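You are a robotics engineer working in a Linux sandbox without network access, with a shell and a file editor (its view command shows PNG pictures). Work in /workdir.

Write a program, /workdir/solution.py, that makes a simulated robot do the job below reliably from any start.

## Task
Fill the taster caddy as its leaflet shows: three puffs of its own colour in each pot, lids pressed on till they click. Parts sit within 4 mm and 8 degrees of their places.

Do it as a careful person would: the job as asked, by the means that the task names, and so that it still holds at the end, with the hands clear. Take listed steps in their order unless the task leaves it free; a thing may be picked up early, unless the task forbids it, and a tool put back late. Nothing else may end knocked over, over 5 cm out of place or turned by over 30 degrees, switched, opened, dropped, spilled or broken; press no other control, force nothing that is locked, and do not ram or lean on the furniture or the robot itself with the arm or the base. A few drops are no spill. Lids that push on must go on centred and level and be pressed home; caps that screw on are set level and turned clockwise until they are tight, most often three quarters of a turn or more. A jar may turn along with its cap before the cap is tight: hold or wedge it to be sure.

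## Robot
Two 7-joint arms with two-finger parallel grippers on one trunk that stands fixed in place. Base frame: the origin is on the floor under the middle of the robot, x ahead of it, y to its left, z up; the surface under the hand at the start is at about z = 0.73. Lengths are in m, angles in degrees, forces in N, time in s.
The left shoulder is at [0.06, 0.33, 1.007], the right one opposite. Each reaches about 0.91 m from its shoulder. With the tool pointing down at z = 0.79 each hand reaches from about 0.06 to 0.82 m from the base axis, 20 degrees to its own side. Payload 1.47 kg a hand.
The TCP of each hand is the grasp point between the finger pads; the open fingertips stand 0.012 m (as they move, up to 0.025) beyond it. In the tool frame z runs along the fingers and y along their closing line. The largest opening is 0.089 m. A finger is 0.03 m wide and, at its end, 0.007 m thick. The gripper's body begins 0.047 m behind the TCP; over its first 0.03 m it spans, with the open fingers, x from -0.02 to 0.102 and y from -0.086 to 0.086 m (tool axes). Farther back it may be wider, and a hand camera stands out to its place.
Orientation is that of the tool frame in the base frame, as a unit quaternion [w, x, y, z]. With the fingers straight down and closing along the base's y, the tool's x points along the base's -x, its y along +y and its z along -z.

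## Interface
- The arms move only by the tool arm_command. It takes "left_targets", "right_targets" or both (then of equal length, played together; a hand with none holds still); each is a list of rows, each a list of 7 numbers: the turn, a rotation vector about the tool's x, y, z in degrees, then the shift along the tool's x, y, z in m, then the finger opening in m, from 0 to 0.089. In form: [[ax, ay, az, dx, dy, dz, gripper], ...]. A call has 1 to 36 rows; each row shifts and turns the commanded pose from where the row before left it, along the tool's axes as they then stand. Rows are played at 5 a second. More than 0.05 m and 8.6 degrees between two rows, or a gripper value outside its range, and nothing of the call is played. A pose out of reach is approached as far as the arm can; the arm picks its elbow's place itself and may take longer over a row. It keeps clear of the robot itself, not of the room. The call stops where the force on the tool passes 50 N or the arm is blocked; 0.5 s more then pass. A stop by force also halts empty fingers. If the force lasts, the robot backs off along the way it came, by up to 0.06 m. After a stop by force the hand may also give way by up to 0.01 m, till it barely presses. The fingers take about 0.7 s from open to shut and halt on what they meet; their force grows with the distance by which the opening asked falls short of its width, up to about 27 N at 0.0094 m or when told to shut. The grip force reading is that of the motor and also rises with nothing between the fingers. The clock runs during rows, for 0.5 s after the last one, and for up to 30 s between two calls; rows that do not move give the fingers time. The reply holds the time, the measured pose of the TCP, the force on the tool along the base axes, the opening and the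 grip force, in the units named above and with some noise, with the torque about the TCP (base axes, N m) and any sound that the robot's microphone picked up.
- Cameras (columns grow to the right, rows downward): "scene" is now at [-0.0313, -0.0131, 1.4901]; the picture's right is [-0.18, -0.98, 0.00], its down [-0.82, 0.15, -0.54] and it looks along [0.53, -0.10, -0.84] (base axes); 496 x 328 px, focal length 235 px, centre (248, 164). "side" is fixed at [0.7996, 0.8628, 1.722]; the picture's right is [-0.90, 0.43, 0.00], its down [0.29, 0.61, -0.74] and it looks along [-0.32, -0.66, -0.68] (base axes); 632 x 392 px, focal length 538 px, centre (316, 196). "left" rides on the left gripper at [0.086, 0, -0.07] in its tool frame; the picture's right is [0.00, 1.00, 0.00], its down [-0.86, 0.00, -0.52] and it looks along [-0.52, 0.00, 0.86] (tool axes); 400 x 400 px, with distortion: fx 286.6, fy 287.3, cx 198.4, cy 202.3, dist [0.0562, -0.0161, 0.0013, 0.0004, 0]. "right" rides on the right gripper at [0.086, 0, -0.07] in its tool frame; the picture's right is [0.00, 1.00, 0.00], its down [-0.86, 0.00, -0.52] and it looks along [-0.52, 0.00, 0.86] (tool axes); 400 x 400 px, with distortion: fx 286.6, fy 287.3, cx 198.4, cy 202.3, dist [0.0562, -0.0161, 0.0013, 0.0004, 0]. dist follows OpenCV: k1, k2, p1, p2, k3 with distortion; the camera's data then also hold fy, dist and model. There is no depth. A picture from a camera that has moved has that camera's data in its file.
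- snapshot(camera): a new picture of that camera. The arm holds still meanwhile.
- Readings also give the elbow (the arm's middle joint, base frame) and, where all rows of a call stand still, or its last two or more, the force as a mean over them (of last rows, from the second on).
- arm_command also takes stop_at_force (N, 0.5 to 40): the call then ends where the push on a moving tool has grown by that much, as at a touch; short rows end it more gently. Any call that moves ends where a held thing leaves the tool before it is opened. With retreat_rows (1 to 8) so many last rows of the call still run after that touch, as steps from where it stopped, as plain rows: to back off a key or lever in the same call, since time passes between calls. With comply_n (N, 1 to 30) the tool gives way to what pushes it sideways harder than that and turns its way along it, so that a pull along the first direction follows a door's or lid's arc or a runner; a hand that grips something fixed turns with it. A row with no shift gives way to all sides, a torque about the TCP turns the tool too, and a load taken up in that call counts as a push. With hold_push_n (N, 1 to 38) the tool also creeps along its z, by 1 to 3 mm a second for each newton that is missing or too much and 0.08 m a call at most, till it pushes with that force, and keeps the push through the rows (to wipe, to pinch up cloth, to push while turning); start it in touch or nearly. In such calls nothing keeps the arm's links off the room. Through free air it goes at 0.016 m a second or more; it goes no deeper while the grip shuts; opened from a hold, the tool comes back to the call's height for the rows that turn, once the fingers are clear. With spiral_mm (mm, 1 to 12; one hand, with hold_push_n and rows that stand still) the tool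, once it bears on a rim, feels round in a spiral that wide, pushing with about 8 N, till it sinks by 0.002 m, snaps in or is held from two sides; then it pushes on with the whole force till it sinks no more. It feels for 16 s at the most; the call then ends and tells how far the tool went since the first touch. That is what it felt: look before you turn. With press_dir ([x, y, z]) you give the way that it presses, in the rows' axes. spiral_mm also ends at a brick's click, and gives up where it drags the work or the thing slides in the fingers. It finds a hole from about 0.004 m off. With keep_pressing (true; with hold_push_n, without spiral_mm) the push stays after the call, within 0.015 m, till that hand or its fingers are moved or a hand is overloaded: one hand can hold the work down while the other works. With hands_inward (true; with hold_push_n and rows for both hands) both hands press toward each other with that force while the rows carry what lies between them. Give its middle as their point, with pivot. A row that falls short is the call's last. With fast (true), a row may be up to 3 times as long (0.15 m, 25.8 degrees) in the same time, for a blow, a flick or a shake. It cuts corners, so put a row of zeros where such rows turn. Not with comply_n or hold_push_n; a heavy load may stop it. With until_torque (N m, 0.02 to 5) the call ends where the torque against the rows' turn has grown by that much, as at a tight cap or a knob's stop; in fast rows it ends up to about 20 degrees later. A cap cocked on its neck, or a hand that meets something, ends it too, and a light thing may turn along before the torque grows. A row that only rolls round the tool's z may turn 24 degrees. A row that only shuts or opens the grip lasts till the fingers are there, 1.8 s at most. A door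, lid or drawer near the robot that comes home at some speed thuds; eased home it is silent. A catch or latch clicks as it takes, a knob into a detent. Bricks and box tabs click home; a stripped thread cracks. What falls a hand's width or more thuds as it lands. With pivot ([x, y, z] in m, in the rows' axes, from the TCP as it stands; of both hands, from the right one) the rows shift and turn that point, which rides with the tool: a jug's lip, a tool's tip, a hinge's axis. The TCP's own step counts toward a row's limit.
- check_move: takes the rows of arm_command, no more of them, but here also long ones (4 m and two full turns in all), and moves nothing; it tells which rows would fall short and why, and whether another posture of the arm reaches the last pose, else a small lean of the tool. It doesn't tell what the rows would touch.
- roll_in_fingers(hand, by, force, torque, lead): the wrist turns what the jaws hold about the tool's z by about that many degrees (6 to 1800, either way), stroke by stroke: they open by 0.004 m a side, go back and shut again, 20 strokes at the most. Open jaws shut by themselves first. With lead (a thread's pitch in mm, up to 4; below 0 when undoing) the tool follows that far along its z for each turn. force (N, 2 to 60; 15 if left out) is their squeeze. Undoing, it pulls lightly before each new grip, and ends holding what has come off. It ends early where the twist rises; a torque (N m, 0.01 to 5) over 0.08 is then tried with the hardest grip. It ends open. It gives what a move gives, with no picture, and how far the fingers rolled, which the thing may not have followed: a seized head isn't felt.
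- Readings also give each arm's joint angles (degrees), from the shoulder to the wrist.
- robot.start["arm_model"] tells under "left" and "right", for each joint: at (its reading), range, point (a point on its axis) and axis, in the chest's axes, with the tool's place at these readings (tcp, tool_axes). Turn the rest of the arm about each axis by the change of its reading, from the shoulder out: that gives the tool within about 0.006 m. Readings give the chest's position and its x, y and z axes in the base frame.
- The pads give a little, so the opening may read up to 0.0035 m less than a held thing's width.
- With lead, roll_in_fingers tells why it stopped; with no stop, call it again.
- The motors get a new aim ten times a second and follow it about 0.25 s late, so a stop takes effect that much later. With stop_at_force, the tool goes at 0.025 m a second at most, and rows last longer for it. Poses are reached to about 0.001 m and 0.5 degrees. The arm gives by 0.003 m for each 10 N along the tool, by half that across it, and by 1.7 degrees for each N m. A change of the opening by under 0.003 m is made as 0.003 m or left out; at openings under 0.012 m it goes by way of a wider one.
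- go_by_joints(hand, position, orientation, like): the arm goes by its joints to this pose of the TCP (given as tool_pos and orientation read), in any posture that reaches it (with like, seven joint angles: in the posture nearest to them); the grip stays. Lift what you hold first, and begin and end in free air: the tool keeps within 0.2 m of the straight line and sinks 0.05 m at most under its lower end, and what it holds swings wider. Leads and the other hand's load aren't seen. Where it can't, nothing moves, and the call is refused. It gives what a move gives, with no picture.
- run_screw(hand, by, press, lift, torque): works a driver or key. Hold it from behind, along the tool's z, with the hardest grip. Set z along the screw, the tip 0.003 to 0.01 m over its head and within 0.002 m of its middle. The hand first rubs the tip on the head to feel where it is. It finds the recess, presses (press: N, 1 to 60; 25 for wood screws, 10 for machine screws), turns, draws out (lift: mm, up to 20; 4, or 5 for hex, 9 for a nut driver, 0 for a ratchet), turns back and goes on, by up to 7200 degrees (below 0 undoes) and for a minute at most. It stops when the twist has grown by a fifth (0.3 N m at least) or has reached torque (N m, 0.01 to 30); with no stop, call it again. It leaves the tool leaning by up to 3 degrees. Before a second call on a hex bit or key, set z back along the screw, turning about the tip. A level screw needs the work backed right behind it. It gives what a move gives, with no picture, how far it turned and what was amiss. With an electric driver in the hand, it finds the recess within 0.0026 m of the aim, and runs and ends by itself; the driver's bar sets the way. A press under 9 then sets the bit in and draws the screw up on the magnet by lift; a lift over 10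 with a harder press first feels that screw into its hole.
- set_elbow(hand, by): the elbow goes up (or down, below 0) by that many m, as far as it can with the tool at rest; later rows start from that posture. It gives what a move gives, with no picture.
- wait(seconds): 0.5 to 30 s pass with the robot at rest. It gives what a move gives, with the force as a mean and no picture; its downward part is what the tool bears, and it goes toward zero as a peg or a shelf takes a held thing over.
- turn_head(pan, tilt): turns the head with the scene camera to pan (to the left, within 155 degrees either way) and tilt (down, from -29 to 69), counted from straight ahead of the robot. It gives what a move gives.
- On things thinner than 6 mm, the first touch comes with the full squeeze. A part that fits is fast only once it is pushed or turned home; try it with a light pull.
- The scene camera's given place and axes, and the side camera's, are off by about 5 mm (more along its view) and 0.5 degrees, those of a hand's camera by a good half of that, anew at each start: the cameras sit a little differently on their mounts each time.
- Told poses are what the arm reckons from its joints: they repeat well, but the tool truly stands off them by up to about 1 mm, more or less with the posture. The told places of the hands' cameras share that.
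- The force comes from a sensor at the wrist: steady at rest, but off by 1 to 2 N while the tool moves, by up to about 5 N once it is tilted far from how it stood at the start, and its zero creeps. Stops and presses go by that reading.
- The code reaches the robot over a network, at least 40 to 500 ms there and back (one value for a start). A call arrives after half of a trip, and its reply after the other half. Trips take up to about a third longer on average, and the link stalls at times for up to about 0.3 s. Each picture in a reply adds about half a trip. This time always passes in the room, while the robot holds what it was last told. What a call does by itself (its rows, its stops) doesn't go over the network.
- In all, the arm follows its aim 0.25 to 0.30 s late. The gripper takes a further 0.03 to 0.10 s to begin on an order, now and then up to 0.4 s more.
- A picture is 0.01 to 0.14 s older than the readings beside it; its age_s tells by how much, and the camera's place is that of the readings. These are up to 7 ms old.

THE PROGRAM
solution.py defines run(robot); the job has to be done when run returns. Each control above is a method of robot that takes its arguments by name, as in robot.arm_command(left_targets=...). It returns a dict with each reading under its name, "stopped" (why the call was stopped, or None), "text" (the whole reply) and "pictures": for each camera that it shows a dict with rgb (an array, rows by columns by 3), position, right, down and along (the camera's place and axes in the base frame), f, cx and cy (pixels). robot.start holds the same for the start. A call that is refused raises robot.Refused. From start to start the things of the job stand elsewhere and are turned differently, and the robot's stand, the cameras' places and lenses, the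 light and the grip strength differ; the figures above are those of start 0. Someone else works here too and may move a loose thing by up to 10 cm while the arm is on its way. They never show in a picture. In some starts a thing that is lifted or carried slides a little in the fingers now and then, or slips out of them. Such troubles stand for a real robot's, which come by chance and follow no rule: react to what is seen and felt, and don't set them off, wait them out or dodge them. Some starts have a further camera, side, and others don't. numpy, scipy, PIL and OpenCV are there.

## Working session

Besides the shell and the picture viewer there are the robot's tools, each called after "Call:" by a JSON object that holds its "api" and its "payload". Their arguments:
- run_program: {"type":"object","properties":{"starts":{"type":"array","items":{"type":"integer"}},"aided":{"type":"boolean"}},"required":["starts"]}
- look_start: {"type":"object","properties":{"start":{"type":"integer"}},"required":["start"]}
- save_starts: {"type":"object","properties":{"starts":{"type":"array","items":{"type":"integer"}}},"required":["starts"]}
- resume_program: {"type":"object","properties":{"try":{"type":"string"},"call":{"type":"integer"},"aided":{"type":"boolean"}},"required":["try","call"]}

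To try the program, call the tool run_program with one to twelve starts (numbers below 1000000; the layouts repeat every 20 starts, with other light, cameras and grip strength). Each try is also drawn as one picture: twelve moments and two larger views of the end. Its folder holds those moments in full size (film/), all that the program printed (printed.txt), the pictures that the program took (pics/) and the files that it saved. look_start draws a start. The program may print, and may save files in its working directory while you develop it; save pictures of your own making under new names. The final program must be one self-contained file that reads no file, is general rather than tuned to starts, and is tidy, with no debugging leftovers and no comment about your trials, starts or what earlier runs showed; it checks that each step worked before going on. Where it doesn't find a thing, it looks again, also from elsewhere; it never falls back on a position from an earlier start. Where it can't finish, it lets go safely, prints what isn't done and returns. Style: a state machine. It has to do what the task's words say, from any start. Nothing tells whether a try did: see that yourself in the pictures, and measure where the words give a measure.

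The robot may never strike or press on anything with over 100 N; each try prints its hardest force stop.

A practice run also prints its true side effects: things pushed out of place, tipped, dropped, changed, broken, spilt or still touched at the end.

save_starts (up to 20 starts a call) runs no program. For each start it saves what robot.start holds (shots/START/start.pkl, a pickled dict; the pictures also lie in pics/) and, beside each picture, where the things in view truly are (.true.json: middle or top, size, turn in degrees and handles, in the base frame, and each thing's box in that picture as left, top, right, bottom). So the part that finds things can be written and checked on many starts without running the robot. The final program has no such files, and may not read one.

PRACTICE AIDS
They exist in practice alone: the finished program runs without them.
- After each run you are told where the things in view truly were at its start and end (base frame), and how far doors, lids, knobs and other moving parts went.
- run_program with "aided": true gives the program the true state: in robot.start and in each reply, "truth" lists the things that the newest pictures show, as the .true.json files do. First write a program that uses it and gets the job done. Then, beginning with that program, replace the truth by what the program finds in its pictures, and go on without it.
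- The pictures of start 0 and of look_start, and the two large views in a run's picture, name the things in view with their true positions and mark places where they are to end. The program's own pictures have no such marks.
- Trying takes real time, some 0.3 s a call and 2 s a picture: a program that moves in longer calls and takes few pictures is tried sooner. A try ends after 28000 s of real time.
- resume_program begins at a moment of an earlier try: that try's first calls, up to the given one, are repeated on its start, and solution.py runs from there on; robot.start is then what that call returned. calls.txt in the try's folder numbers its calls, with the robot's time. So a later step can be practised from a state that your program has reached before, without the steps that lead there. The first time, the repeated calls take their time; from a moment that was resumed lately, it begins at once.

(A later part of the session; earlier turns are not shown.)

```bash
cd /workdir; sed -n '/^\[10[0-9] /,/^\[12[0-9] /p' runs/015_start0/log.txt | cut -c1-150; awk '$1>=106 && $1<=117' runs/015_start0/joints.txt | cut -c1-140; for r in runs/015*; do grep -A2 -E 'carry a' $r/log.txt | grep -v insert | grep -v '^--' | sed -E 's/.*#([0-9]+) at [^]]*\] (err [^|]*)\| pot at [^]]*\] (err [^]]*\]).*hand (\[[^]]*\]).*hold (\[[^]]*\]).*/\1 \2 pot \3 \4 \5/; s/.*feel/    feel/' | paste - -; done
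```

```text
[103 146s] locate the red pot -> GRASP #26 at [ 0.5907 -0.3521  0.7564] err [-0.3 -0.1  0.4] tilt 1/0
[112 158s]    feel [-0.1 -0.3 -0.1] f [-0.2 -0.4 -0.2]
[115 162s] !! GRASP, the red pot: it slipped out of the fingers
[117 165s] recover the red pot -> LOCATE #27 
[123 174s] locate the red pot -> GRASP #29 at [ 0.5897 -0.349   0.7564] err [-0.3 -0.   0.4] tilt 1/0
106 a right [0.591, -0.3521, 0.8332] [114.7, -79.3, -86.7, 106.1, -78.7, 90.6, -68.8] 0.0632 0.2 [-0.5, -0.4, -0.3]
108 a right [0.5901, -0.351, 0.8025] [114.9, -80.6, -90.0, 107.2, -81.2, 88.1, -68.2] 0.0632 0.0 [-0.2, -0.1, -0.3]
109 a right [0.5915, -0.3525, 0.8032] [115.0, -80.5, -90.0, 106.8, -81.1, 88.2, -68.4] 0.0632 0.1 [-0.3, -0.4, -0.3]
110 a right [0.5905, -0.3512, 0.8031] [114.9, -80.5, -90.0, 107.1, -81.1, 88.1, -68.2] 0.0632 0.1 [0.0, -0.4, -0.2]
111 a right [0.5906, -0.3513, 0.8032] [114.9, -80.5, -90.0, 107.1, -81.1, 88.1, -68.2] 0.0632 0.0 [-0.1, -0.4, -0.1]
112 a right [0.5907, -0.352, 0.7832] [114.8, -81.8, -92.0, 107.2, -82.5, 86.2, -68.4] 0.0632 0.1 [-0.2, -0.4, -0.2]
113 a right [0.5907, -0.352, 0.7832] [114.8, -81.8, -92.0, 107.3, -82.5, 86.2, -68.4] 0.0632 0.0 [-0.2, -0.4, -0.2]
114 a right [0.5908, -0.3518, 0.7837] [115.1, -81.5, -92.1, 107.3, -82.7, 86.4, -68.1] 0.0484 6.6 [0.0, -0.3, 0.8]
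115 a right [0.5901, -0.352, 0.8092] [114.9, -80.6, -89.1, 106.9, -80.9, 89.0, -68.4] 0.0453 0.1 [-0.3, 0.1, -0.5]
116 a right [0.5903, -0.3525, 0.8082] [114.6, -80.8, -89.1, 106.9, -80.8, 88.8, -68.5] 0.0601 0.0 [-0.3, -0.6, -0.4]
117 a right [0.5905, -0.3518, 0.849] [114.8, -77.6, -85.6, 105.5, -76.8, 91.4, -69.1] 0.0601 0.0 [-0.2, -0.5, -0.7]
43 err [-0.3 -0.1 -0.1] tilt 0/0  pot err [-0.7  0.   0.6] [ 0.  1. 40.] [  0.5   0.  -24.3]	    feel [ 0.  -0.   0.1] f [ 0.3  0.2 -0.4]
49 err [-0.5  0.4 -0.3] tilt 1/1  pot err [-0.6 -0.1  0.6] [-1. -0. 40.] [ -0.1   0.  -24.3]	    feel [-0.  -0.3 -0.1] f [ 0.4 -0.2 -0.2]
54 err [-0.6  0.   0. ] tilt 0/0  pot err [-0.6 -0.   0.6] [ 0. -0. 40.] [ -0.3   0.  -24.1]	    feel [-0.2  0.1  0.2] f [ 0.7  0.2 -0.3]
59 err [ 0.1 -0.7  0.4] tilt 0/1  pot err [-0.8 -1.2  0. ] [-0. -1. 30.] [ -0.8   0.  -24.4]	    feel [ 0.2  0.6 -0. ] f [ 0.3 -0.2 -0.1]
44 err [-0.   0.2  0.9] tilt 0/0  pot err [-1.1  0.1  1.1] [ 0.  0. 50.] [  0.7   0.  -23.8]	    feel [-0.  -0.1 -0.7] f [-0.8 -0.4  0.5]
49 err [-0.3 -0.   0.6] tilt 0/1  pot err [-1.2 -0.3  1.1] [ 1. -0. 50.] [ -0.2   0.  -24. ]	    feel [-0.   0.7 -0. ] f [-0.4 -0.3  0.4]
54 err [ 0.2 -0.2  0.9] tilt 0/1  pot err [-1.2 -0.2  1.1] [ 0. -0. 50.] [  0.1   0.  -24. ]	    feel [0.8 0.3 0.1] f [-0.4 -0.5  0.2]
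59 err [0.5 0.4 1. ] tilt 0/1  pot err [-0.   1.   0.4] [-0. -0. 40.] [  0.3   0.  -24.2]	    feel [0.2 0.2 0.2] f [-0.6 -0.6  0.8]
66 err [-0.6  0.4  1.2] tilt 0/0  pot err [-0.   0.7  0.4] [-0.  0. 40.] [  0.8   0.  -24.2]	    feel [ 0.  -0.2  0.1] f [-0.6 -0.6  0.8]
71 err [ 0.3 -0.6  0.7] tilt 1/1  pot err [0.6 0.2 0.4] [ 8. -9. 40.] [ -1.5   0.  -23.5]	    feel [0.1 0.6 0.9] f [-0.4 -0.6  0.7]
76 err [ 0.4 -0.3  0.6] tilt 0/0  pot err [1.1 0.5 0.2] [ 0.  0. 30.] [ -0.3   0.  -24.5]	    feel [-0.  -0.4  0.2] f [-0.3 -0.2  0.7]
```

```bash
cd /workdir && wc -l src/*.py dev/*.py && cat build.sh && cat src/1_core.py
```

```text
  312 src/1_core.py
  349 src/2_vision.py
  187 src/3_plan.py
  407 src/4_job.py
   62 dev/base.py
   67 dev/collect.py
   60 dev/data.py
   32 dev/exp1.py
   75 dev/hook.py
   28 dev/m1.py
   24 dev/m2.py
   39 dev/m3.py
   16 dev/m4.py
   47 dev/meas.py
   16 dev/mont.py
    3 dev/show.py
 1724 total
#!/bin/sh
cd /workdir
if [ "$1" = final ]; then cat src/*.py > solution.py; else cat src/*.py dev/hook.py > solution.py; fi
python3 -c "import ast;ast.parse(open('solution.py').read())" && wc -l solution.py
"""Fills the taster caddy: pots into the wells, three puffs into each pot, lids on, sign into the slot.

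A pose is [x, y, z, tilt about x, tilt about y, yaw] in metres and degrees. It describes an
upright frame, for the hands too: z points up along the fingers, x away from the hand's camera.
"""
import copy
import itertools
from dataclasses import dataclass
from enum import Enum, auto

import cv2
import numpy as np
from scipy.spatial.transform import Rotation

TABLE, BOARD = 0.730, 0.738
TRAVEL = 0.865
OPEN = 0.089
CAMERA = np.array([-0.086, 0.0, 0.070])
TOOL_AXES = np.diag([-1.0, 1.0, -1.0])
UP = np.array([0.0, 0.0, 1.0])
COLOURS = ('yellow', 'red', 'green')


# ---------------------------------------------------------------- geometry

def make_pose(at, yaw=0.0, tilt=(0.0, 0.0)):
    return np.array([*at, *tilt, yaw], float)


def frame(pose):
    return cv2.Rodrigues(np.radians([pose[3], pose[4], 0.0]))[0] @ cv2.Rodrigues(np.radians(pose[5]) * UP)[0]


def to_world(pose, points):
    return np.asarray(points) @ frame(pose).T + pose[:3]


def to_local(pose, points):
    return (np.asarray(points) - pose[:3]) @ frame(pose)


def wrap(angle):
    return (angle + 180.0) % 360.0 - 180.0


def bearing(vector):
    return np.degrees(np.arctan2(vector[1], vector[0]))


def toward(angle):
    return np.array([np.cos(np.radians(angle)), np.sin(np.radians(angle)), 0.0])


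def tilt_of(axis):
    """The tilt that turns the vertical into this axis."""
    level = np.hypot(axis[0], axis[1])
    return np.degrees(np.arctan2(level, axis[2])) * np.array([-axis[1], axis[0]]) / max(level, 1e-9)


def pose_of(at, axes, near_yaw=0.0):
    pose = make_pose(at, 0.0, tilt_of(axes[:, 2]))
    pose[5] = near_yaw + wrap(bearing(frame(pose).T @ axes[:, 0]) - near_yaw)
    return pose


def compose(outer, inner):
    return pose_of(to_world(outer, inner[:3]), frame(outer) @ frame(inner), outer[5] + inner[5])


def relative(outer, pose):
    """The pose as seen from the frame of another."""
    return pose_of(to_local(outer, pose[:3]), frame(outer).T @ frame(pose), pose[5] - outer[5])


def leaning(at, yaw, lean):
    """A hand pose whose fingers point ahead, away from the camera, by this angle."""
    return make_pose(at, yaw, -lean * toward(yaw + 90)[:2])


def shifted(pose, by):
    return np.r_[pose[:3] + by, pose[3:]]


def at_height(pose, z):
    return np.r_[pose[:2], z, pose[3:]]


def with_yaw(pose, yaw):
    return np.r_[pose[:5], yaw]


def slope(pose):
    return np.hypot(pose[3], pose[4])


def gap(a, b):
    return np.hypot(a[0] - b[0], a[1] - b[1])


def circle(radius, height, count=48):
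    angle = np.linspace(0, 2 * np.pi, count, endpoint=False)
    return np.c_[radius * np.cos(angle), radius * np.sin(angle), np.full(count, height)]


def lathe(*profile):
    return np.vstack([circle(radius, height) for radius, height in profile])


def grid(xs, ys, zs):
    return np.array(list(itertools.product(xs, ys, zs)), float)


def finger_reach(opening):
    """How far the fingertips stand beyond the grasp point: the links swing as the jaws close."""
    return np.sqrt(0.055 ** 2 - (opening / 2 - 0.009) ** 2) - 0.0298


def finger_parts(opening, side):
    """One finger as convex pieces in the hand's frame: tip, blade and link."""
    pieces = ([(0.015, 0.007, 0.000), (0.015, 0.007, 0.018)],
              [(0.015, 0.012, 0.018), (0.015, 0.013, 0.035)],
              [(0.018, 0.018, 0.035), (0.018, 0.029, 0.046), (0.018, 0.042, 0.056), (0.018, 0.042, 0.075)])
    return [np.vstack([grid(np.linspace(-half, half, 9), side * (opening / 2 + np.linspace(0, thick, 3)),
                            [height - finger_reach(opening)]) for half, thick, height in piece])
            for piece in pieces]


def hand_points(opening):
    fingers = finger_parts(opening, 1) + finger_parts(opening, -1)
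    camera = grid(np.linspace(-0.102, -0.04, 6), np.linspace(-0.024, 0.024, 5), [0.050])
    body = grid(np.linspace(-0.04, 0.04, 5), np.linspace(-0.065, 0.065, 9), [0.077])
    return np.vstack(fingers + [camera, body])


# ---------------------------------------------------------------- cameras

class View:
    """One picture with its camera model."""

    def __init__(self, picture, mount=np.zeros(6), white=np.ones(3)):
        self.raw = picture['rgb'].astype(np.float32)
        self.told_at = np.array(picture['position'], float)
        self.told_axes = Rotation.from_matrix(
            np.array([picture['right'], picture['down'], picture['along']], float).T).as_matrix()
        self.focal = np.array([picture['f'], picture.get('fy', picture['f'])], float)
        self.centre = np.array([picture['cx'], picture['cy']], float)
        self.dist = np.array(picture.get('dist', np.zeros(5)), float)
        self.free = np.ones(self.raw.shape[:2], np.float32)
        self.remount(mount)
        self.balance(white)

    def remount(self, mount):
        self.at = self.told_at + self.told_axes @ mount[:3]
        self.axes = self.told_axes @ Rotation.from_rotvec(np.radians(mount[3:])).as_matrix()

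    def balance(self, white):
        self.rgb = self.raw / white.astype(np.float32)
        self.masks = {}

    def without(self, bodies, margin=4):
        """The same view, with the pixels behind these convex bodies marked as telling nothing."""
        view = copy.copy(self)
        view.free = self.free.copy()
        for points in bodies:
            ahead = points[(points - self.at) @ self.axes[:, 2] > 0.015]
            if len(ahead) > 2:
                hull = cv2.convexHull(self.project(ahead).round().astype(np.int32))
                cv2.fillConvexPoly(view.free, hull, 0)
                cv2.polylines(view.free, [hull], True, 0, 2 * margin)
        return view

    def seen_from(self, pose):
        """The same view, in the frame of this pose."""
        view = copy.copy(self)
        view.at, view.axes = to_local(pose, self.at), frame(pose).T @ self.axes
        return view

    def project(self, points):
        local = (np.asarray(points) - self.at) @ self.axes
        flat = np.clip(local[..., :2] / np.maximum(local[..., 2:], 1e-3), -50, 50)
        x, y = flat[..., 0], flat[..., 1]
        k1, k2, p1, p2, k3 = self.dist
        r2 = np.minimum(x * x + y * y, 1.3)
        radial = 1 + r2 * (k1 + r2 * (k2 + r2 * k3))
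        bent = np.stack([x * radial + 2 * p1 * x * y + p2 * (r2 + 2 * x * x),
                         y * radial + 2 * p2 * x * y + p1 * (r2 + 2 * y * y)], -1)
        return bent * self.focal + self.centre

    def ground(self, pixels, z):
        """Where the rays of these pixels meet the level z."""
        bent = (np.asarray(pixels, float).reshape(-1, 1, 2) - self.centre) / self.focal
        flat = cv2.undistortPoints(bent, np.eye(3), self.dist).reshape(-1, 2)
        rays = np.c_[flat, np.ones(len(flat))] @ self.axes.T
        return self.at + rays * (z - self.at[2]) / np.minimum(rays[:, 2:], -1e-3)

    def scale(self, point):
        """Pixels per metre at a point."""
        return self.focal[0] / max((point[:3] - self.at) @ self.axes[:, 2], 1e-3)


# ---------------------------------------------------------------- hands

class Hand:
    """One arm with its gripper and camera. Every move is planned from the measured pose."""

    def __init__(self, robot, side):
        self.robot, self.side = robot, side
        self.outward = 1 if side == 'left' else -1
        self.shoulder = np.array(robot.start['chest position']) + [0.06, 0.33 * self.outward, 0.0]
        self.mount, self.white = np.zeros(6), np.ones(3)
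        self.pose, self.grip, self.heard = np.zeros(6), OPEN, ''
        self.read(robot.start)

    def read(self, reply):
        w, x, y, z = reply[self.side + '_orientation']
        axes = Rotation.from_quat([x, y, z, w]).as_matrix() @ TOOL_AXES
        at = np.array(reply[self.side + '_tool_pos'], float)
        self.joints = reply[self.side + '_joint angles']
        self.pose = pose_of(at, axes, bearing(at - self.shoulder) + self.outward * (175 + self.joints[6]))
        self.force = np.array(reply[self.side + '_wrist_force'], float)
        self.width = reply[self.side + '_gripper_width']
        self.squeeze = reply[self.side + '_finger_force']
        self.heard += str(reply.get('heard') or '')

    def stretch(self, pose):
        """How much of the arm's length a pose takes; over 1 is out of reach."""
        axis = frame(pose)[:, 2]
        wrist = pose[:3] + 0.247 * axis - self.shoulder
        back = wrist - axis * (wrist @ axis)
        return np.linalg.norm(wrist - 0.076 * back / np.linalg.norm(back)) / 0.635

    def wound(self, pose):
        """The same pose with its yaw counted as the wrist has to turn for it."""
        heading = bearing(pose[:3] - self.shoulder)
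        return with_yaw(pose, heading + self.outward * (self.outward * (pose[5] - heading) % 360))

    def reaches(self, pose):
        turn = abs(self.wound(pose)[5] - bearing(pose[:3] - self.shoulder))
        return 10 < turn < 320 and 0.22 < self.stretch(pose) < 1

    def drawn_in(self, pose):
        """The pose, moved toward the shoulder till the arm is long enough for it."""
        while self.stretch(pose) > 1.005:
            pose = shifted(pose, 0.002 * toward(bearing(self.shoulder - pose[:3])))
        return pose

    def row(self, start, goal):
        before, after = frame(start) @ TOOL_AXES, frame(goal) @ TOOL_AXES
        spin = np.degrees(Rotation.from_matrix(before.T @ after).as_rotvec())
        return [float(v) for v in (*spin, *(goal[:3] - start[:3]) @ before, self.grip)]

    def rows(self, path, step, turn=8.0):
        poses = [self.pose]
        for goal in path:
            change = goal - poses[-1]
            count = max(1, np.linalg.norm(change[:3]) / step, (slope(change) + abs(change[5])) / turn)
            poses += list(np.linspace(poses[-1], goal, int(np.ceil(count)) + 1)[1:])
        return [self.row(start, goal) for start, goal in zip(poses, poses[1:])]

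    def play(self, rows, **options):
        """Plays rows and returns why they were stopped, or None."""
        for first in range(0, len(rows), 36):
            reply = self.robot.arm_command(**{self.side + '_targets': rows[first:first + 36]}, **options)
            self.read(reply)
            if reply['stopped']:
                return reply['stopped']
        return None

    def can_follow(self, path):
        rows = self.rows(path, 1.0, 60.0)
        return 'fall short' not in self.robot.check_move(**{self.side + '_targets': rows})['text']

    def move(self, *path, step=0.045, **options):
        return self.play(self.rows(path, step), **options)

    def unwind(self, pose):
        """Goes to a pose in free air by the joints, into the plain posture with the elbow up."""
        heading = bearing(pose[:3] - self.shoulder)
        plain = [-self.outward * heading, self.joints[1], 0, self.joints[3], 0, self.joints[5], abs(pose[5] - heading) - 175]
        x, y, z, w = Rotation.from_matrix(frame(pose) @ TOOL_AXES).as_quat()
        self.read(self.robot.go_by_joints(hand=self.side, position=pose[:3].tolist(), orientation=[w, x, y, z],
                                          like=[float(angle) for angle in plain]))

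    def nudge(self, by):
        self.move(shifted(self.pose, by), step=0.02)

    def settle(self, pose):
        """Moves to a pose close by and takes out what error is left."""
        self.move(pose, step=0.02)
        for _ in range(3):
            if np.linalg.norm(pose[:3] - self.pose[:3]) > 0.0004:
                self.nudge(pose[:3] - self.pose[:3])

    def feel(self, pose, step=0.0015, force=3.0):
        """Moves gently to a pose, or till something is touched. Gives the distance that is left."""
        self.move(pose, step=step, stop_at_force=force)
        return np.linalg.norm(pose[:3] - self.pose[:3])

        self.grip = float(np.clip(opening, 0.0, OPEN))
        self.play([[0.0] * 6 + [self.grip]] * 2)

    def look(self):
        view = View(self.robot.snapshot(camera=self.side)['pictures'][self.side], self.mount, self.white)
        return view.without([to_world(self.pose, piece) for side in (1, -1) for piece in finger_parts(self.width, side)])


def viewpoint(target, yaw, slant, distance, off_axis=31.0):
    """The hand pose whose camera sees a point along this yaw, at this angle from the vertical."""
    eye = target[:3] + distance * (np.cos(np.radians(slant)) * UP - np.sin(np.radians(slant)) * toward(yaw))
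    pose = leaning(eye, yaw, slant - off_axis)
    return shifted(pose, -frame(pose) @ CAMERA)
```

```bash
cd /workdir && cat src/2_vision.py
```

```text
# ---------------------------------------------------------------- seeing colours

HUES = {'yellow': (34, 64, 0.30), 'red': (-15, 22, 0.30), 'green': (66, 170, 0.17),
        'purple': (215, 280, 0.16), 'pink': (-48, -18, 0.22), 'wood': (21, 38, 0.30)}
PUFF_HUES = {'red': (-15, 25), 'yellow': (25, 58), 'green': (58, 120)}
TINTS = {'yellow': (0.5, 0.5, -1), 'red': (1, -0.5, -0.5), 'green': (-0.5, 1, -0.5),
         'purple': (-0.5, -0.5, 1), 'wood': (1, 0, -1), 'pink': (1, -1, 0), 'puff': (0.1, 0.2, -1), 'grey': (1 / 3, 1 / 3, 1 / 3)}


def white_point(view):
    """The camera's colour cast, from the brighter of the pale pixels."""
    top = view.raw.max(-1)
    pale = (top - view.raw.min(-1) < 0.3 * top) & (top < 250)
    if pale.sum() < 500:
        return np.ones(3)
    pixels = view.raw[pale & (top >= np.median(top[pale]))]
    return np.median(pixels / pixels.mean(-1, keepdims=True), 0)


def colour_mask(view, colour):
    """For each pixel, from 0 to 1, how surely it has this colour."""
    if colour == 'puff' and colour not in view.masks:
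        view.masks[colour] = np.clip(tint(view, 'yellow') / (tint(view, 'grey') + 6) / 0.14 - 1, 0, 1)
    elif colour not in view.masks:
        hue, saturation, value = cv2.split(cv2.cvtColor(cv2.GaussianBlur(view.rgb, (0, 0), 0.9), cv2.COLOR_RGB2HSV))
        low, high, least = HUES[colour]
        inside = (high - low) / 2 - np.abs(wrap(hue - (low + high) / 2))
        strength = saturation * value / (value + 8)
        view.masks[colour] = (np.clip(inside / 4 + 0.5, 0, 1) * np.clip(2 * strength / least - 1.5, 0, 1)).astype('f4')
    return view.masks[colour]


def tint(view, colour):
    """A mix of the channels that is zero on anything grey and keeps its edges in place under blur."""
    if ('tint', colour) not in view.masks:
        view.masks['tint', colour] = cv2.GaussianBlur(view.rgb @ np.float32(TINTS[colour]), (0, 0), 0.7)
    return view.masks['tint', colour]


def sample(image, pixels):
    flat = np.asarray(pixels, np.float32).reshape(-1, 2)
    padded = np.vstack([flat, np.zeros((-len(flat) % 256 + 256, 2), np.float32)]).reshape(-1, 256, 2)
    values = cv2.remap(image, padded, None, cv2.INTER_LINEAR, borderValue=0)
    return values.ravel()[:len(flat)].reshape(np.shape(pixels)[:-1])


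# ---------------------------------------------------------------- shapes

WELLS = {'yellow': 0.076, 'red': 0.0, 'green': -0.076}
CADDY_FLOOR = 0.7423
POT = lathe((0.0255, 0.018), (0.022, -0.018))
LID = lathe((0.0274, 0.0053), (0.0284, 0.0038), (0.0282, -0.0055))
PUFF = lathe((0.0059, 0.008), (0.0071, 0.005), (0.0074, 0.0), (0.0071, -0.005), (0.0059, -0.008))
BAND = ((0.0248, 0.0085, 1), (0.0236, -0.0037, -1))
DOT = circle(0.014, 0.0)
CADDY_SIZE = (-0.050, 0.0742, 0.125)
CADDY_WALL = ((0.0, 0.015), (0.0007, -0.0045))
SIGN = grid((-0.0015, 0.0015), np.linspace(-0.035, 0.035, 7), (-0.035, 0.035))
BOWL = lathe((0.1175, 0.0375), (0.1175, 0.0355), (0.090, 0.0))


def silhouette(body):
    """The outline of a convex body: its points, their tangents and their outward directions."""
    def outline(pose, view):
        pixels = view.project(to_world(pose, body)).astype(np.float32)
        order = cv2.convexHull(pixels, returnPoints=False).ravel()
        order = np.r_[order, order[0]]
        length = np.r_[0, np.cumsum(np.linalg.norm(np.diff(pixels[order], axis=0), axis=1) + 1e-6)]
        marks = np.linspace(0, length[-1], int(np.clip(length[-1] / 2, 16, 90)), endpoint=False)
        piece = np.searchsorted(length, marks, 'right') - 1
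        along = body[order[piece + 1]] - body[order[piece]]
        points = body[order[piece]] + along * ((marks - length[piece]) / np.diff(length)[piece])[:, None]
        return points, along, points - body.mean(0)
    return outline


def band_edges(pose, view):
    """The upper and lower edge of a pot's label, where the camera sees it from outside."""
    eye, ring = to_local(pose, view.at), circle(1.0, 0.0, 90)
    ring = ring[(ring - 0.1 * UP) @ eye - 0.024 > 0.16 * np.linalg.norm(eye)]
    points = np.vstack([ring * radius + height * UP for radius, height, _ in BAND])
    return points, np.cross(points, UP), np.repeat([way * UP for _, _, way in BAND], len(ring), 0)


def caddy_edges(pose, view):
    """The caddy's outline: on each side the rim, or the foot where the camera sees the wall from outside."""
    eye, sides = to_local(pose, view.at), []
    for out, rim, span in ((toward(0), CADDY_SIZE[1], (-0.115, 0.115)), (toward(180), -CADDY_SIZE[0], (-0.115, 0.115)),
                           (toward(90), CADDY_SIZE[2], (-0.064, 0.04)), (toward(270), CADDY_SIZE[2], (-0.04, 0.064))):
        edges = [(rim - inset, height) for inset, height in CADDY_WALL]
        reach, height = max(edges, key=lambda edge: (edge[0] - eye @ out) / (eye[2] - edge[1]))
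        along = np.cross(UP, out)
        sides += [(out * reach + along * s + UP * height, along, out - UP * (eye @ out - reach) / eye[2])
                  for s in np.arange(*span, 0.005)]
    return tuple(np.array(column) for column in zip(*sides))


def sign_border(pose, view):
    """The red frame on the face of the sign that the camera sees."""
    face = np.copysign(0.0015, to_local(pose, view.at)[0])
    across, upward = np.linspace(-0.028, 0.028, 20), np.linspace(-0.012, 0.028, 15)
    points = np.vstack([grid([face], across, [0.0318, -0.0155]), grid([face], [0.0318, -0.0318], upward)])
    along = np.repeat([[0, 1, 0], [0, 0, 1]], [40, 30], 0)
    return points, along, points


class Feature:
    """An outline with a colour on its inner side."""

    def __init__(self, outline, colour, mix=None):
        self.outline, self.colour, self.mix = outline, colour, mix or colour

    def strength(self, view, pixels):
        """For profiles across the outline, in half pixels: how much each spot looks like it."""
        level, mask = sample(tint(view, self.mix), pixels), sample(colour_mask(view, self.colour), pixels)
        purity = level / (sample(tint(view, 'grey'), pixels) + 10)
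        fall = level[:, 4:-8] - level[:, 8:-4]
        inner = np.maximum(mask[:, 3:-9], mask[:, 1:-11])
        return fall * inner * (purity[:, 12:] < 0.55 * purity[:, 1:-11])

    def match(self, pose, view, reach):
        """Looks for the outline up to `reach` pixels off. Gives points, normals, places found and the count in view."""
        points, along, outward = self.outline(pose, view)
        if not len(points):
            return points, np.zeros((0, 2)), np.zeros((0, 2)), 0
        pixels, ahead, beside = (view.project(to_world(pose, points + 1e-4 * d / np.linalg.norm(d, axis=1)[:, None] * on))
                                 for d, on in ((along, 0), (along, 1), (outward, 1)))
        normals = (ahead - pixels)[:, ::-1] * [1, -1]
        normals *= np.sign(((beside - pixels) * normals).sum(1))[:, None] / (np.linalg.norm(normals, axis=1)[:, None] + 1e-9)
        offsets = np.arange(-int(2 * reach) - 6, int(2 * reach) + 7) / 2
        profiles = pixels[:, None] + offsets[:, None] * normals[:, None]
        free = sample(view.free, profiles)
        free = (free[:, 2:-10] > 0.99) & (free[:, 10:-2] > 0.99)
        strength, offsets = self.strength(view, profiles) * free, offsets[6:-6]
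        best = np.argmax(strength * (1 - 0.5 * (offsets / reach) ** 2), 1)
        peak = strength[np.arange(len(best)), best]
        weights = np.clip(strength - 0.5 * peak[:, None], 0, None) * (np.abs(offsets - offsets[best][:, None]) <= 2)
        shift = (weights * offsets).sum(1) / (weights.sum(1) + 1e-9)
        seen = free[:, len(offsets) // 2]
        found = seen & (peak > max(2.5, 0.12 * np.percentile(peak, 85)))
        return points[found], normals[found], (pixels + shift[:, None] * normals)[found], seen.sum()


class Blot(Feature):
    """The outline of a puff, which is darker in blue than any ground it may lie on."""

    def strength(self, view, pixels):
        level, mask = sample(tint(view, self.mix), pixels), sample(colour_mask(view, self.colour), pixels)
        return (level[:, 4:-8] - level[:, 8:-4]) * np.maximum(mask[:, 2:-10], mask[:, :-12]) * (1 - mask[:, 12:])


class Line(Feature):
    """A thin coloured line on a pale ground."""

    def strength(self, view, pixels):
        level = sample(tint(view, self.mix), pixels)
        return level[:, 6:-6] - np.maximum(level[:, :-12], level[:, 12:])


class Fit:
    """Fits a pose to the outlines in some views; with `remount`, the camera's place on the hand too.

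    `spread` tells how far each number of the pose may lie from the guess. Afterwards `support` holds,
    for each view, the share of the visible outline that was found, and `count` how many points that is.
    """

    def __init__(self, features, views, guess, spread, reach=0.008, remount=False):
        self.features, self.views, self.remount = features, views, remount
        self.guess = np.r_[guess, np.zeros(6 * remount)]
        self.spread = np.r_[spread, [0.003, 0.003, 0.005] * remount, [0.4] * 3 * remount]
        self.state = self.guess.copy()
        for shrink in (1, 1, 0.6, 0.4, 0.25, 0, 0):
            reaches = [max(2.5, shrink * reach * view.scale(self.state)) for view in views]
            self.matches = [(index, feature.match(self.state[:6], view, reaches[index]))
                            for index, view in enumerate(views) for feature in features]
            for _ in range(3):
                self.improve(np.mean(reaches) / 4)
        self.pose, self.mount = self.state[:6], self.state[6:]
        self.count, visible = np.zeros(len(views)), np.zeros(len(views))
        for (index, match), miss in zip(self.matches, self.misses(self.state)):
            self.count[index] += (np.abs(miss) < 1.2).sum()
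            visible[index] += match[3]
        self.support = self.count / np.maximum(visible, 8)

    def misses(self, state):
        if self.remount:
            for view in self.views:
                view.remount(state[6:])
        axes = frame(state)
        return [((self.views[index].project(points @ axes.T + state[:3]) - found) * normals).sum(1)
                for index, (points, normals, found, _) in self.matches]

    def improve(self, tolerance):
        miss = np.concatenate(self.misses(self.state))
        nudges = np.diag(self.spread * 1e-3)
        slopes = np.array([np.concatenate(self.misses(self.state + nudge)) - miss for nudge in nudges]).T * 1e3
        weight = 1 / (1 + (miss / tolerance) ** 2) ** 2
        normal = slopes.T @ (slopes * weight[:, None]) + np.eye(len(self.state))
        pull = slopes.T @ (miss * weight) + (self.state - self.guess) / self.spread
        self.state = self.state - np.linalg.solve(normal, pull) * self.spread


DOTS = [Feature(silhouette(DOT + [0, y, 0]), colour) for colour, y in WELLS.items()]
CADDY = [Feature(caddy_edges, 'purple')]
RIM = [Feature(silhouette(BOWL), 'pink')]
FLAT = np.array([0.02, 0.02, 0.0003, 0.05, 0.05, 0.05])
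TURNED = np.array([0.02, 0.02, 0.0003, 0.05, 0.05, 10.0])


# ---------------------------------------------------------------- finding things

def patches(view, colour, z):
    """The patches of a colour at the level z, largest first: area, middle, yaw across them and length."""
    mask = cv2.morphologyEx(np.uint8(colour_mask(view, colour) * view.free > 0.5), cv2.MORPH_CLOSE, np.ones((3, 3)))
    found = []
    for contour in cv2.findContours(mask, cv2.RETR_EXTERNAL, cv2.CHAIN_APPROX_NONE)[0]:
        if len(contour) > 15:
            points = np.float32(view.ground(contour, z)[:, :2] * 1000)
            middle, (first, second), angle = cv2.minAreaRect(points)
            found.append((cv2.contourArea(points) / 1e6, np.r_[np.array(middle) / 1000, z],
                          (angle + 90 * (first < second)) % 180 - 90, max(first, second) / 1000))
    return sorted(found, key=lambda patch: -patch[0])


def share(view, colour, pixels, hidden=0):
    """For each row of pixels, the share that has this colour; pixels out of sight count as `hidden`."""
    free = sample(view.free, pixels)
    return (sample(colour_mask(view, colour), pixels) * free + hidden * (1 - free)).mean(1)


def disc_score(view, colour, centres, radius, half):
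    """How well a round body of this colour, and nothing larger, explains the picture at each centre."""
    ring = circle(radius, 0.0, 16)
    near = (view.at - centres) @ ring.T / radius > radius
    rim = ring + np.where(near, -half, half)[..., None] * UP
    inner, outer = (view.project(centres[:, None] + size * rim) for size in (0.72, 1.2 + 0.003 / radius))
    return share(view, colour, inner) - share(view, colour, outer, hidden=1)


def band_score(view, colour, centres, tilt):
    """How well a pot's label explains the picture at each centre."""
    facing = np.arctan2(*(view.at - centres)[:, 1::-1].T)[:, None] + np.radians(np.arange(-56, 57, 14))
    arc = np.stack([np.cos(facing), np.sin(facing), 0 * facing], -1) * 0.0243
    axes = frame(make_pose(np.zeros(3), 0, tilt))
    above, *inside, below = (view.project(centres[:, None] + (arc + height * UP) @ axes.T)
                             for height in (0.015, 0.0065, 0.0025, -0.0015, -0.011))
    return share(view, colour, np.hstack(inside)) - np.maximum(*(share(view, colour, zone, hidden=1) for zone in (above, below)))


def guesses(view, kind, colour, allowed, most):
    """Rough poses at which the view may show a thing of this kind and colour, best first."""
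    if kind.name == 'sign':
        found = [make_pose(middle + 0.029 * UP, yaw) for area, middle, yaw, length in patches(view, 'wood', BOARD + 0.006)
                 if 0.0005 < area < 0.003 and 0.07 < length < 0.11 and gap(middle, view.at) < 0.4]
        return [pose for pose in found if allowed(pose[None, :3])[0]][:most]
    colour = 'puff' if kind.name == 'puff' else colour
    rows, columns = np.nonzero((colour_mask(view, colour) * view.free)[::2, ::2] > 0.5)
    if len(rows) < 6:
        return []
    level = BOARD + kind.half + 0.004 * (kind.name == 'puff')
    seeds = view.ground(2 * np.c_[columns, rows], level)
    if kind.name == 'pot':
        away = (seeds - view.at) * [1, 1, 0]
        seeds += 0.026 * away / np.linalg.norm(away, axis=1)[:, None]
    pitch = kind.radius / 9 + 0.0005
    cells = np.unique(np.round(seeds[:, :2] / pitch), axis=0) * pitch
    centres = np.c_[cells, np.full(len(cells), level)]
    ranges = np.linalg.norm(view.at - centres, axis=1)
    centres = centres[allowed(centres) & (ranges < 0.46) & (view.at[2] - level > 0.42 * ranges)]
    if not len(centres):
        return []
    if kind.name == 'pot':
        tilts = [(0, 0), (16, 0), (-16, 0), (0, 16), (0, -16)]
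        scores = np.array([band_score(view, colour, centres, tilt) - 0.05 * any(tilt) for tilt in tilts])
    else:
        tilts, scores = [(0, 0)], disc_score(view, colour, centres, kind.radius, kind.half)[None]
    found = []
    while len(found) < most and scores.max() > 0.35:
        tilt, cell = np.unravel_index(scores.argmax(), scores.shape)
        found.append(make_pose(centres[cell], 0, tilts[tilt]))
        scores[:, np.linalg.norm(centres - centres[cell], axis=1) < 1.8 * kind.radius] = 0
    return found


def puff_colour(view, pose):
    """The colour of a puff, from the pixels of it that the ground has tinged least."""
    pixels = view.project(pose[:3] + np.vstack([PUFF * 0.8, PUFF * 0.6]))
    rgb = np.stack([sample(view.rgb[..., channel], pixels) for channel in range(3)], -1)
    purest = np.argsort(-(rgb @ TINTS['yellow']) / (rgb.mean(1) + 25))[:len(rgb) // 3]
    hue = wrap(cv2.cvtColor(rgb[purest].mean(0)[None, None], cv2.COLOR_RGB2HSV)[0, 0, 0])
    return next((colour for colour, (low, high) in PUFF_HUES.items() if low <= hue < high), None)


@dataclass(frozen=True, eq=False)
class Kind:
    """A kind of part: its shape, how it is gripped and how freely its pose is fitted."""
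    name: str
    body: np.ndarray
    radius: float
    half: float
    width: float  # between the pads, when held
    ask: float  # the opening that grips it hard enough
    release: float  # the opening that lets it go
    depth: float  # of the fingertips under its top
    entry: float  # how far it goes into its seat
    spread: tuple = (0.02, 0.02, 0.004, 10, 10, 0.05)


POTS = Kind('pot', POT, 0.0255, 0.018, width=0.049, ask=0.0455, release=0.060, depth=0.014, entry=0.010)
LIDS = Kind('lid', LID, 0.0285, 0.0053, width=0.0567, ask=0.053, release=0.066, depth=0.009, entry=0.007)
PUFFS = Kind('puff', PUFF, 0.0075, 0.008, width=0.0145, ask=0.0128, release=0.024, depth=0.009, entry=0.007,
             spread=(0.02, 0.02, 0.001, 0.5, 0.5, 0.05))
SIGNS = Kind('sign', SIGN, 0.040, 0.035, width=0.003, ask=0.0, release=0.016, depth=0.018, entry=0.016,
             spread=(0.02, 0.02, 0.002, 3, 3, 15))


class Part:
    """A pot, lid, puff or the sign, with its pose where that is known."""

    def __init__(self, kind, colour):
        self.kind, self.colour, self.pose, self.placed = kind, colour, None, False
        self.features = [{'pot': Feature(band_edges, colour),
                          'lid': Feature(silhouette(LID), colour),
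                          'puff': Blot(silhouette(PUFF), 'puff'),
                          'sign': Line(sign_border, colour)}[kind.name]]

    def __str__(self):
        return 'the sign' if self.kind is SIGNS else f'{"a" if self.kind is PUFFS else "the"} {self.colour} {self.kind.name}'

    def points(self):
        return to_world(self.pose, self.kind.body)

    def fit(self, views, guess, spread=None, reach=0.008):
        """The part's pose in these views, or None unless the last of them shows it there."""
        fit = Fit(self.features, views, guess, self.kind.spread if spread is None else spread,
                  min(reach, 0.6 * self.kind.radius))
        if self.kind is PUFFS:
            good = fit.support[-1] >= 0.5 and fit.count[-1] >= 9 and self.colour == puff_colour(views[-1], fit.pose)
        else:
            good = fit.support[-1] >= 0.6 and fit.count[-1] >= 24
        return fit.pose if good else None

    def spot(self, view, allowed, most=1):
        """The poses, in the allowed region, at which one view shows such a part."""
        rough = guesses(view, self.kind, self.colour, allowed, 14 if self.kind is PUFFS else 3)
        poses = (guess if self.kind is SIGNS else self.fit([view], guess) for guess in rough)
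        return list(itertools.islice((pose for pose in poses if pose is not None and slope(pose) < 30), most))
```

```bash
cd /workdir && cat src/3_plan.py
```

```text
# ---------------------------------------------------------------- the bench

BOARD_SIZE = ((-0.1835, 0.146), (-0.429, 0.42))
WORKSPACE = ((-0.245, 0.19), (-0.53, 0.48))
SLOT = 0.056
PUFF_CIRCLE = 0.0103


def tube(at, inner, outer, top):
    """An upright tube on the bench, as a function that gives the distances of points from it."""
    def distance(points):
        radius = np.hypot(points[:, 0] - at[0], points[:, 1] - at[1])
        return np.maximum(np.maximum(inner - radius, radius - outer), points[:, 2] - top)
    return distance


def block(pose, xs, ys, top):
    """An upright block on the bench, in the same form."""
    axes = frame(make_pose(pose[:3], pose[5]))

    def distance(points):
        x, y, _ = ((points - pose[:3]) @ axes).T
        return np.max([xs[0] - x, x - xs[1], ys[0] - y, y - ys[1], points[:, 2] - top], 0)
    return distance


def solid_of(part):
    points, at = part.points(), part.pose
    if part.kind is SIGNS:
        x, y, _ = to_local(make_pose(at[:3], at[5]), points).T
        return block(at, (x.min() - 0.002, x.max() + 0.002), (y.min(), y.max()), points[:, 2].max())
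    return tube(at, -1, np.hypot(*(points - at[:3])[:, :2].T).max(), points[:, 2].max())


def clearance(points, solids):
    return min(solid(points).min() for solid in solids)


def grips(kind):
    """The ways to hold a kind of part, the plainest first, as poses of the hand in the part's frame."""
    for pitch, yaw in itertools.product((0, 6, -6, 12, -12, 18, -18, 24, -24), (-90, 90) if kind is SIGNS else (0,)):
        pose = leaning(kind.half * UP, yaw, pitch)
        yield shifted(pose, frame(pose)[:, 2] * (finger_reach(kind.width) - kind.depth))


def fingertips(pose, width):
    return to_world(pose, [[x, y * (width / 2 + thick), -finger_reach(width)]
                           for x in (-0.015, 0, 0.015) for y in (-1, 1) for thick in (0, 0.011)])


def hand_for(pose, hold):
    """The hand pose that brings a part to a pose, given how it sits in the hand."""
    return compose(pose, relative(hold, np.zeros(6)))


class Bench:
    """What is known of the things on the bench, and the moves that they leave room for."""

    def __init__(self):
        self.board = self.caddy = self.bowl = self.holder = None
        self.pots = {colour: Part(POTS, colour) for colour in COLOURS}
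        self.puffs = [Part(PUFFS, colour) for colour in COLOURS for _ in range(3)]
        self.lids = [Part(LIDS, colour) for colour in COLOURS]
        self.sign = Part(SIGNS, 'red')
        self.parts = [*self.pots.values(), *self.puffs, *self.lids, self.sign]

    def known(self, without=None):
        return [part for part in self.parts if part.pose is not None and part is not without]

    def filling(self, colour):
        return [puff for puff in self.puffs if puff.placed and puff.colour == colour]

    def move_caddy(self, pose):
        for part in self.known():
            if part.placed:
                part.pose = compose(pose, relative(self.caddy, part.pose))
        self.caddy = pose

    def within(self, points, size):
        return block(self.board, *size, np.inf)(points) < 0

    def floor(self, points):
        """The height of what the bench offers to stand on under each point."""
        height = np.where(block(self.board, *BOARD_SIZE, np.inf)(points) < 0.003, BOARD, TABLE)
        raised = block(self.caddy, CADDY_SIZE[:2], (-CADDY_SIZE[2], CADDY_SIZE[2]), np.inf)(points) < 0
        if self.bowl is not None:
            raised |= tube(self.bowl, -1, 0.095, np.inf)(points) < 0
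        return np.where(raised, CADDY_FLOOR, height)

    def solids(self, without=None):
        (near, far, half), wall = CADDY_SIZE, CADDY_FLOOR + 0.015
        found = [block(self.board, (0.165, 1), (-0.28, 0.28), 0.96), block(self.board, (0.03, 1), (-1, -0.49), 0.85),
                 block(self.caddy, (near, near + 0.003), (-half, half), wall),
                 block(self.caddy, (far - 0.003, far), (-half, half), wall),
                 block(self.caddy, (near, far), (half - 0.003, half), wall),
                 block(self.caddy, (near, far), (-half, 0.003 - half), wall),
                 block(self.caddy, (SLOT - 0.006, SLOT + 0.006), (-0.04, 0.04), wall + 0.001)]
        found += [tube(to_world(self.caddy, [0, y, 0]), 0.025, 0.028, CADDY_FLOOR + 0.01) for y in WELLS.values()]
        if self.bowl is not None:
            found += [tube(self.bowl, inner, 0.118, top) for inner, top in ((0.087, 0.752), (0.094, 0.764), (0.102, 0.777))]
        if self.holder is not None:
            found.append(block(self.holder, (-0.015, 0.015), (-0.047, 0.047), BOARD + 0.013))
        return found + [solid_of(part) for part in self.known(without)]

    def seat(self, part):
        """Where a part is to end; for a puff, the roomiest corner of the triangle in its pot."""
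        if part.kind in (LIDS, PUFFS):
            pot = self.pots[part.colour].pose[:3]
            if part.kind is LIDS:
                return make_pose(pot + 0.017 * UP, self.caddy[5])
            corners = [pot + PUFF_CIRCLE * toward(self.caddy[5] + way) - 0.006 * UP for way in (180, 60, -60)]
            return make_pose(max(corners, key=lambda corner: min(
                [0.016] + [gap(corner, other.pose) for other in self.filling(part.colour)])))
        offset = [0, WELLS[part.colour], 0.0177] if part.kind is POTS else [SLOT, 0, 0.0347]
        return make_pose(to_world(self.caddy, offset), self.caddy[5])

    def is_seated(self, part):
        seat = self.seat(part)
        return (gap(part.pose, seat) < (0.002 if part.kind is LIDS else 0.0033) and abs(part.pose[2] - seat[2]) < 0.003
                and slope(part.pose) < 5 and (part.kind is not SIGNS or abs(wrap(2 * (part.pose[5] - seat[5]))) < 10))

    def best_stance(self, hand, poses, opening, solids, plenty=0.012):
        """Of these hand poses the one that leaves most room and is easiest to reach, and that room."""
        points, best = hand_points(opening), (-np.inf, -np.inf, None)
        for pose in map(hand.wound, poses):
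            if hand.reaches(pose) and hand.reaches(shifted(pose, 0.03 * UP)):
                room = min(clearance(to_world(pose, points), solids), plenty)
                turn = abs(pose[5] - bearing(pose[:3] - hand.shoulder))
                worth = room - 1e-5 * abs(turn - 70) - 1e-4 * slope(pose) - 0.05 * max(hand.stretch(pose) - 0.96, 0)
                best = max(best, (worth, room, pose), key=lambda option: option[0])
        return best[1:]

    def stance_to_place(self, hand, part, hold):
        """The hand pose in which to let the part go, and its room. The fingers stay over the rim of a pot."""
        seat = self.seat(part)
        poses = [hand_for(with_yaw(seat, seat[5] + yaw), hold) for yaw in ((0,) if part.kind is SIGNS else range(0, 360, 10))]
        if part.kind is PUFFS:
            level = self.pots[part.colour].pose[2] + POTS.half + 0.0012
            poses = [shifted(pose, (level - fingertips(pose, PUFFS.width)[:, 2].min()) * UP) for pose in poses]
        return self.best_stance(hand, poses, part.kind.release, self.solids(part), 0.008)

    def off_floor(self, pose, kind):
        """The grasp pose, drawn back as far as the fingertips need to miss the floor; None if too little is left."""
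        tips = fingertips(pose, kind.width)
        back = max(0.0, (self.floor(tips) + 0.0015 - tips[:, 2]).max())
        return shifted(pose, back * frame(pose)[:, 2]) if back < 0.4 * kind.depth else None

    def plan_grasp(self, hands, part):
        """A hand and its pose that take the part with room to spare and can bring it to its place."""
        solids, best = self.solids(part), (0.0, None, None)
        yaws = (part.pose[5],) if part.kind is SIGNS else range(0, 360, 10)
        for grip, hand in itertools.product(grips(part.kind), hands):
            poses = (self.off_floor(compose(with_yaw(part.pose, yaw), grip), part.kind) for yaw in yaws)
            room, pose = self.best_stance(hand, (p for p in poses if p is not None), part.kind.width + 0.013, solids)
            if room > best[0] and self.stance_to_place(hand, part, relative(grip, np.zeros(6)))[0] > -0.001:
                best = (room, hand, pose)
            if best[0] > 0.003:
                break
        return best[1:]

    def outlooks(self, hand, part):
        """Hand poses with a free sight of the part, the nearest first."""
        solids, points, found = self.solids(part), hand_points(hand.width), []
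        slant, distance = (35, 0.175) if part.kind is PUFFS else (48, 0.2)
        for yaw in part.pose[5] + np.arange(0, 360, 15) if part.kind is SIGNS else range(0, 360, 15):
            pose = hand.wound(viewpoint(part.pose, yaw, slant, distance))
            facing = part.kind is not SIGNS or abs(toward(yaw) @ frame(part.pose)[:, 0]) > 0.75
            if facing and hand.reaches(pose) and clearance(to_world(pose, points), solids) > 0.012:
                sight = np.linspace(part.pose[:3] + part.kind.half * UP, to_world(pose, CAMERA), 40)[6:]
                found.append((abs(pose[5] - hand.pose[5]) + 400 * (clearance(sight, solids) < 0.008), pose))
        return [pose for _, pose in sorted(found, key=lambda option: option[0])]

    def route(self, hand, goal, load=None):
        """Up, across and down to the goal, as low as the things on the way allow."""
        points = hand_points(hand.width)
        if load is not None:
            points = np.vstack([points, to_local(hand.pose, load.points())])
        lowest = TRAVEL if load is None else 0.79 - points[:, 2].min()
        solids = self.solids(load)
        for level in np.arange(lowest, 1.03, 0.008):
            ends = [hand.drawn_in(at_height(pose, max(pose[2], level))) for pose in (hand.pose, goal)]
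            count = 2 + int(gap(*ends) / 0.01 + abs(ends[1][5] - ends[0][5]) / 6)
            if clearance(np.vstack([to_world(pose, points) for pose in np.linspace(*ends, count)]), solids) > 0.008:
                break
        return [*ends, goal]
```

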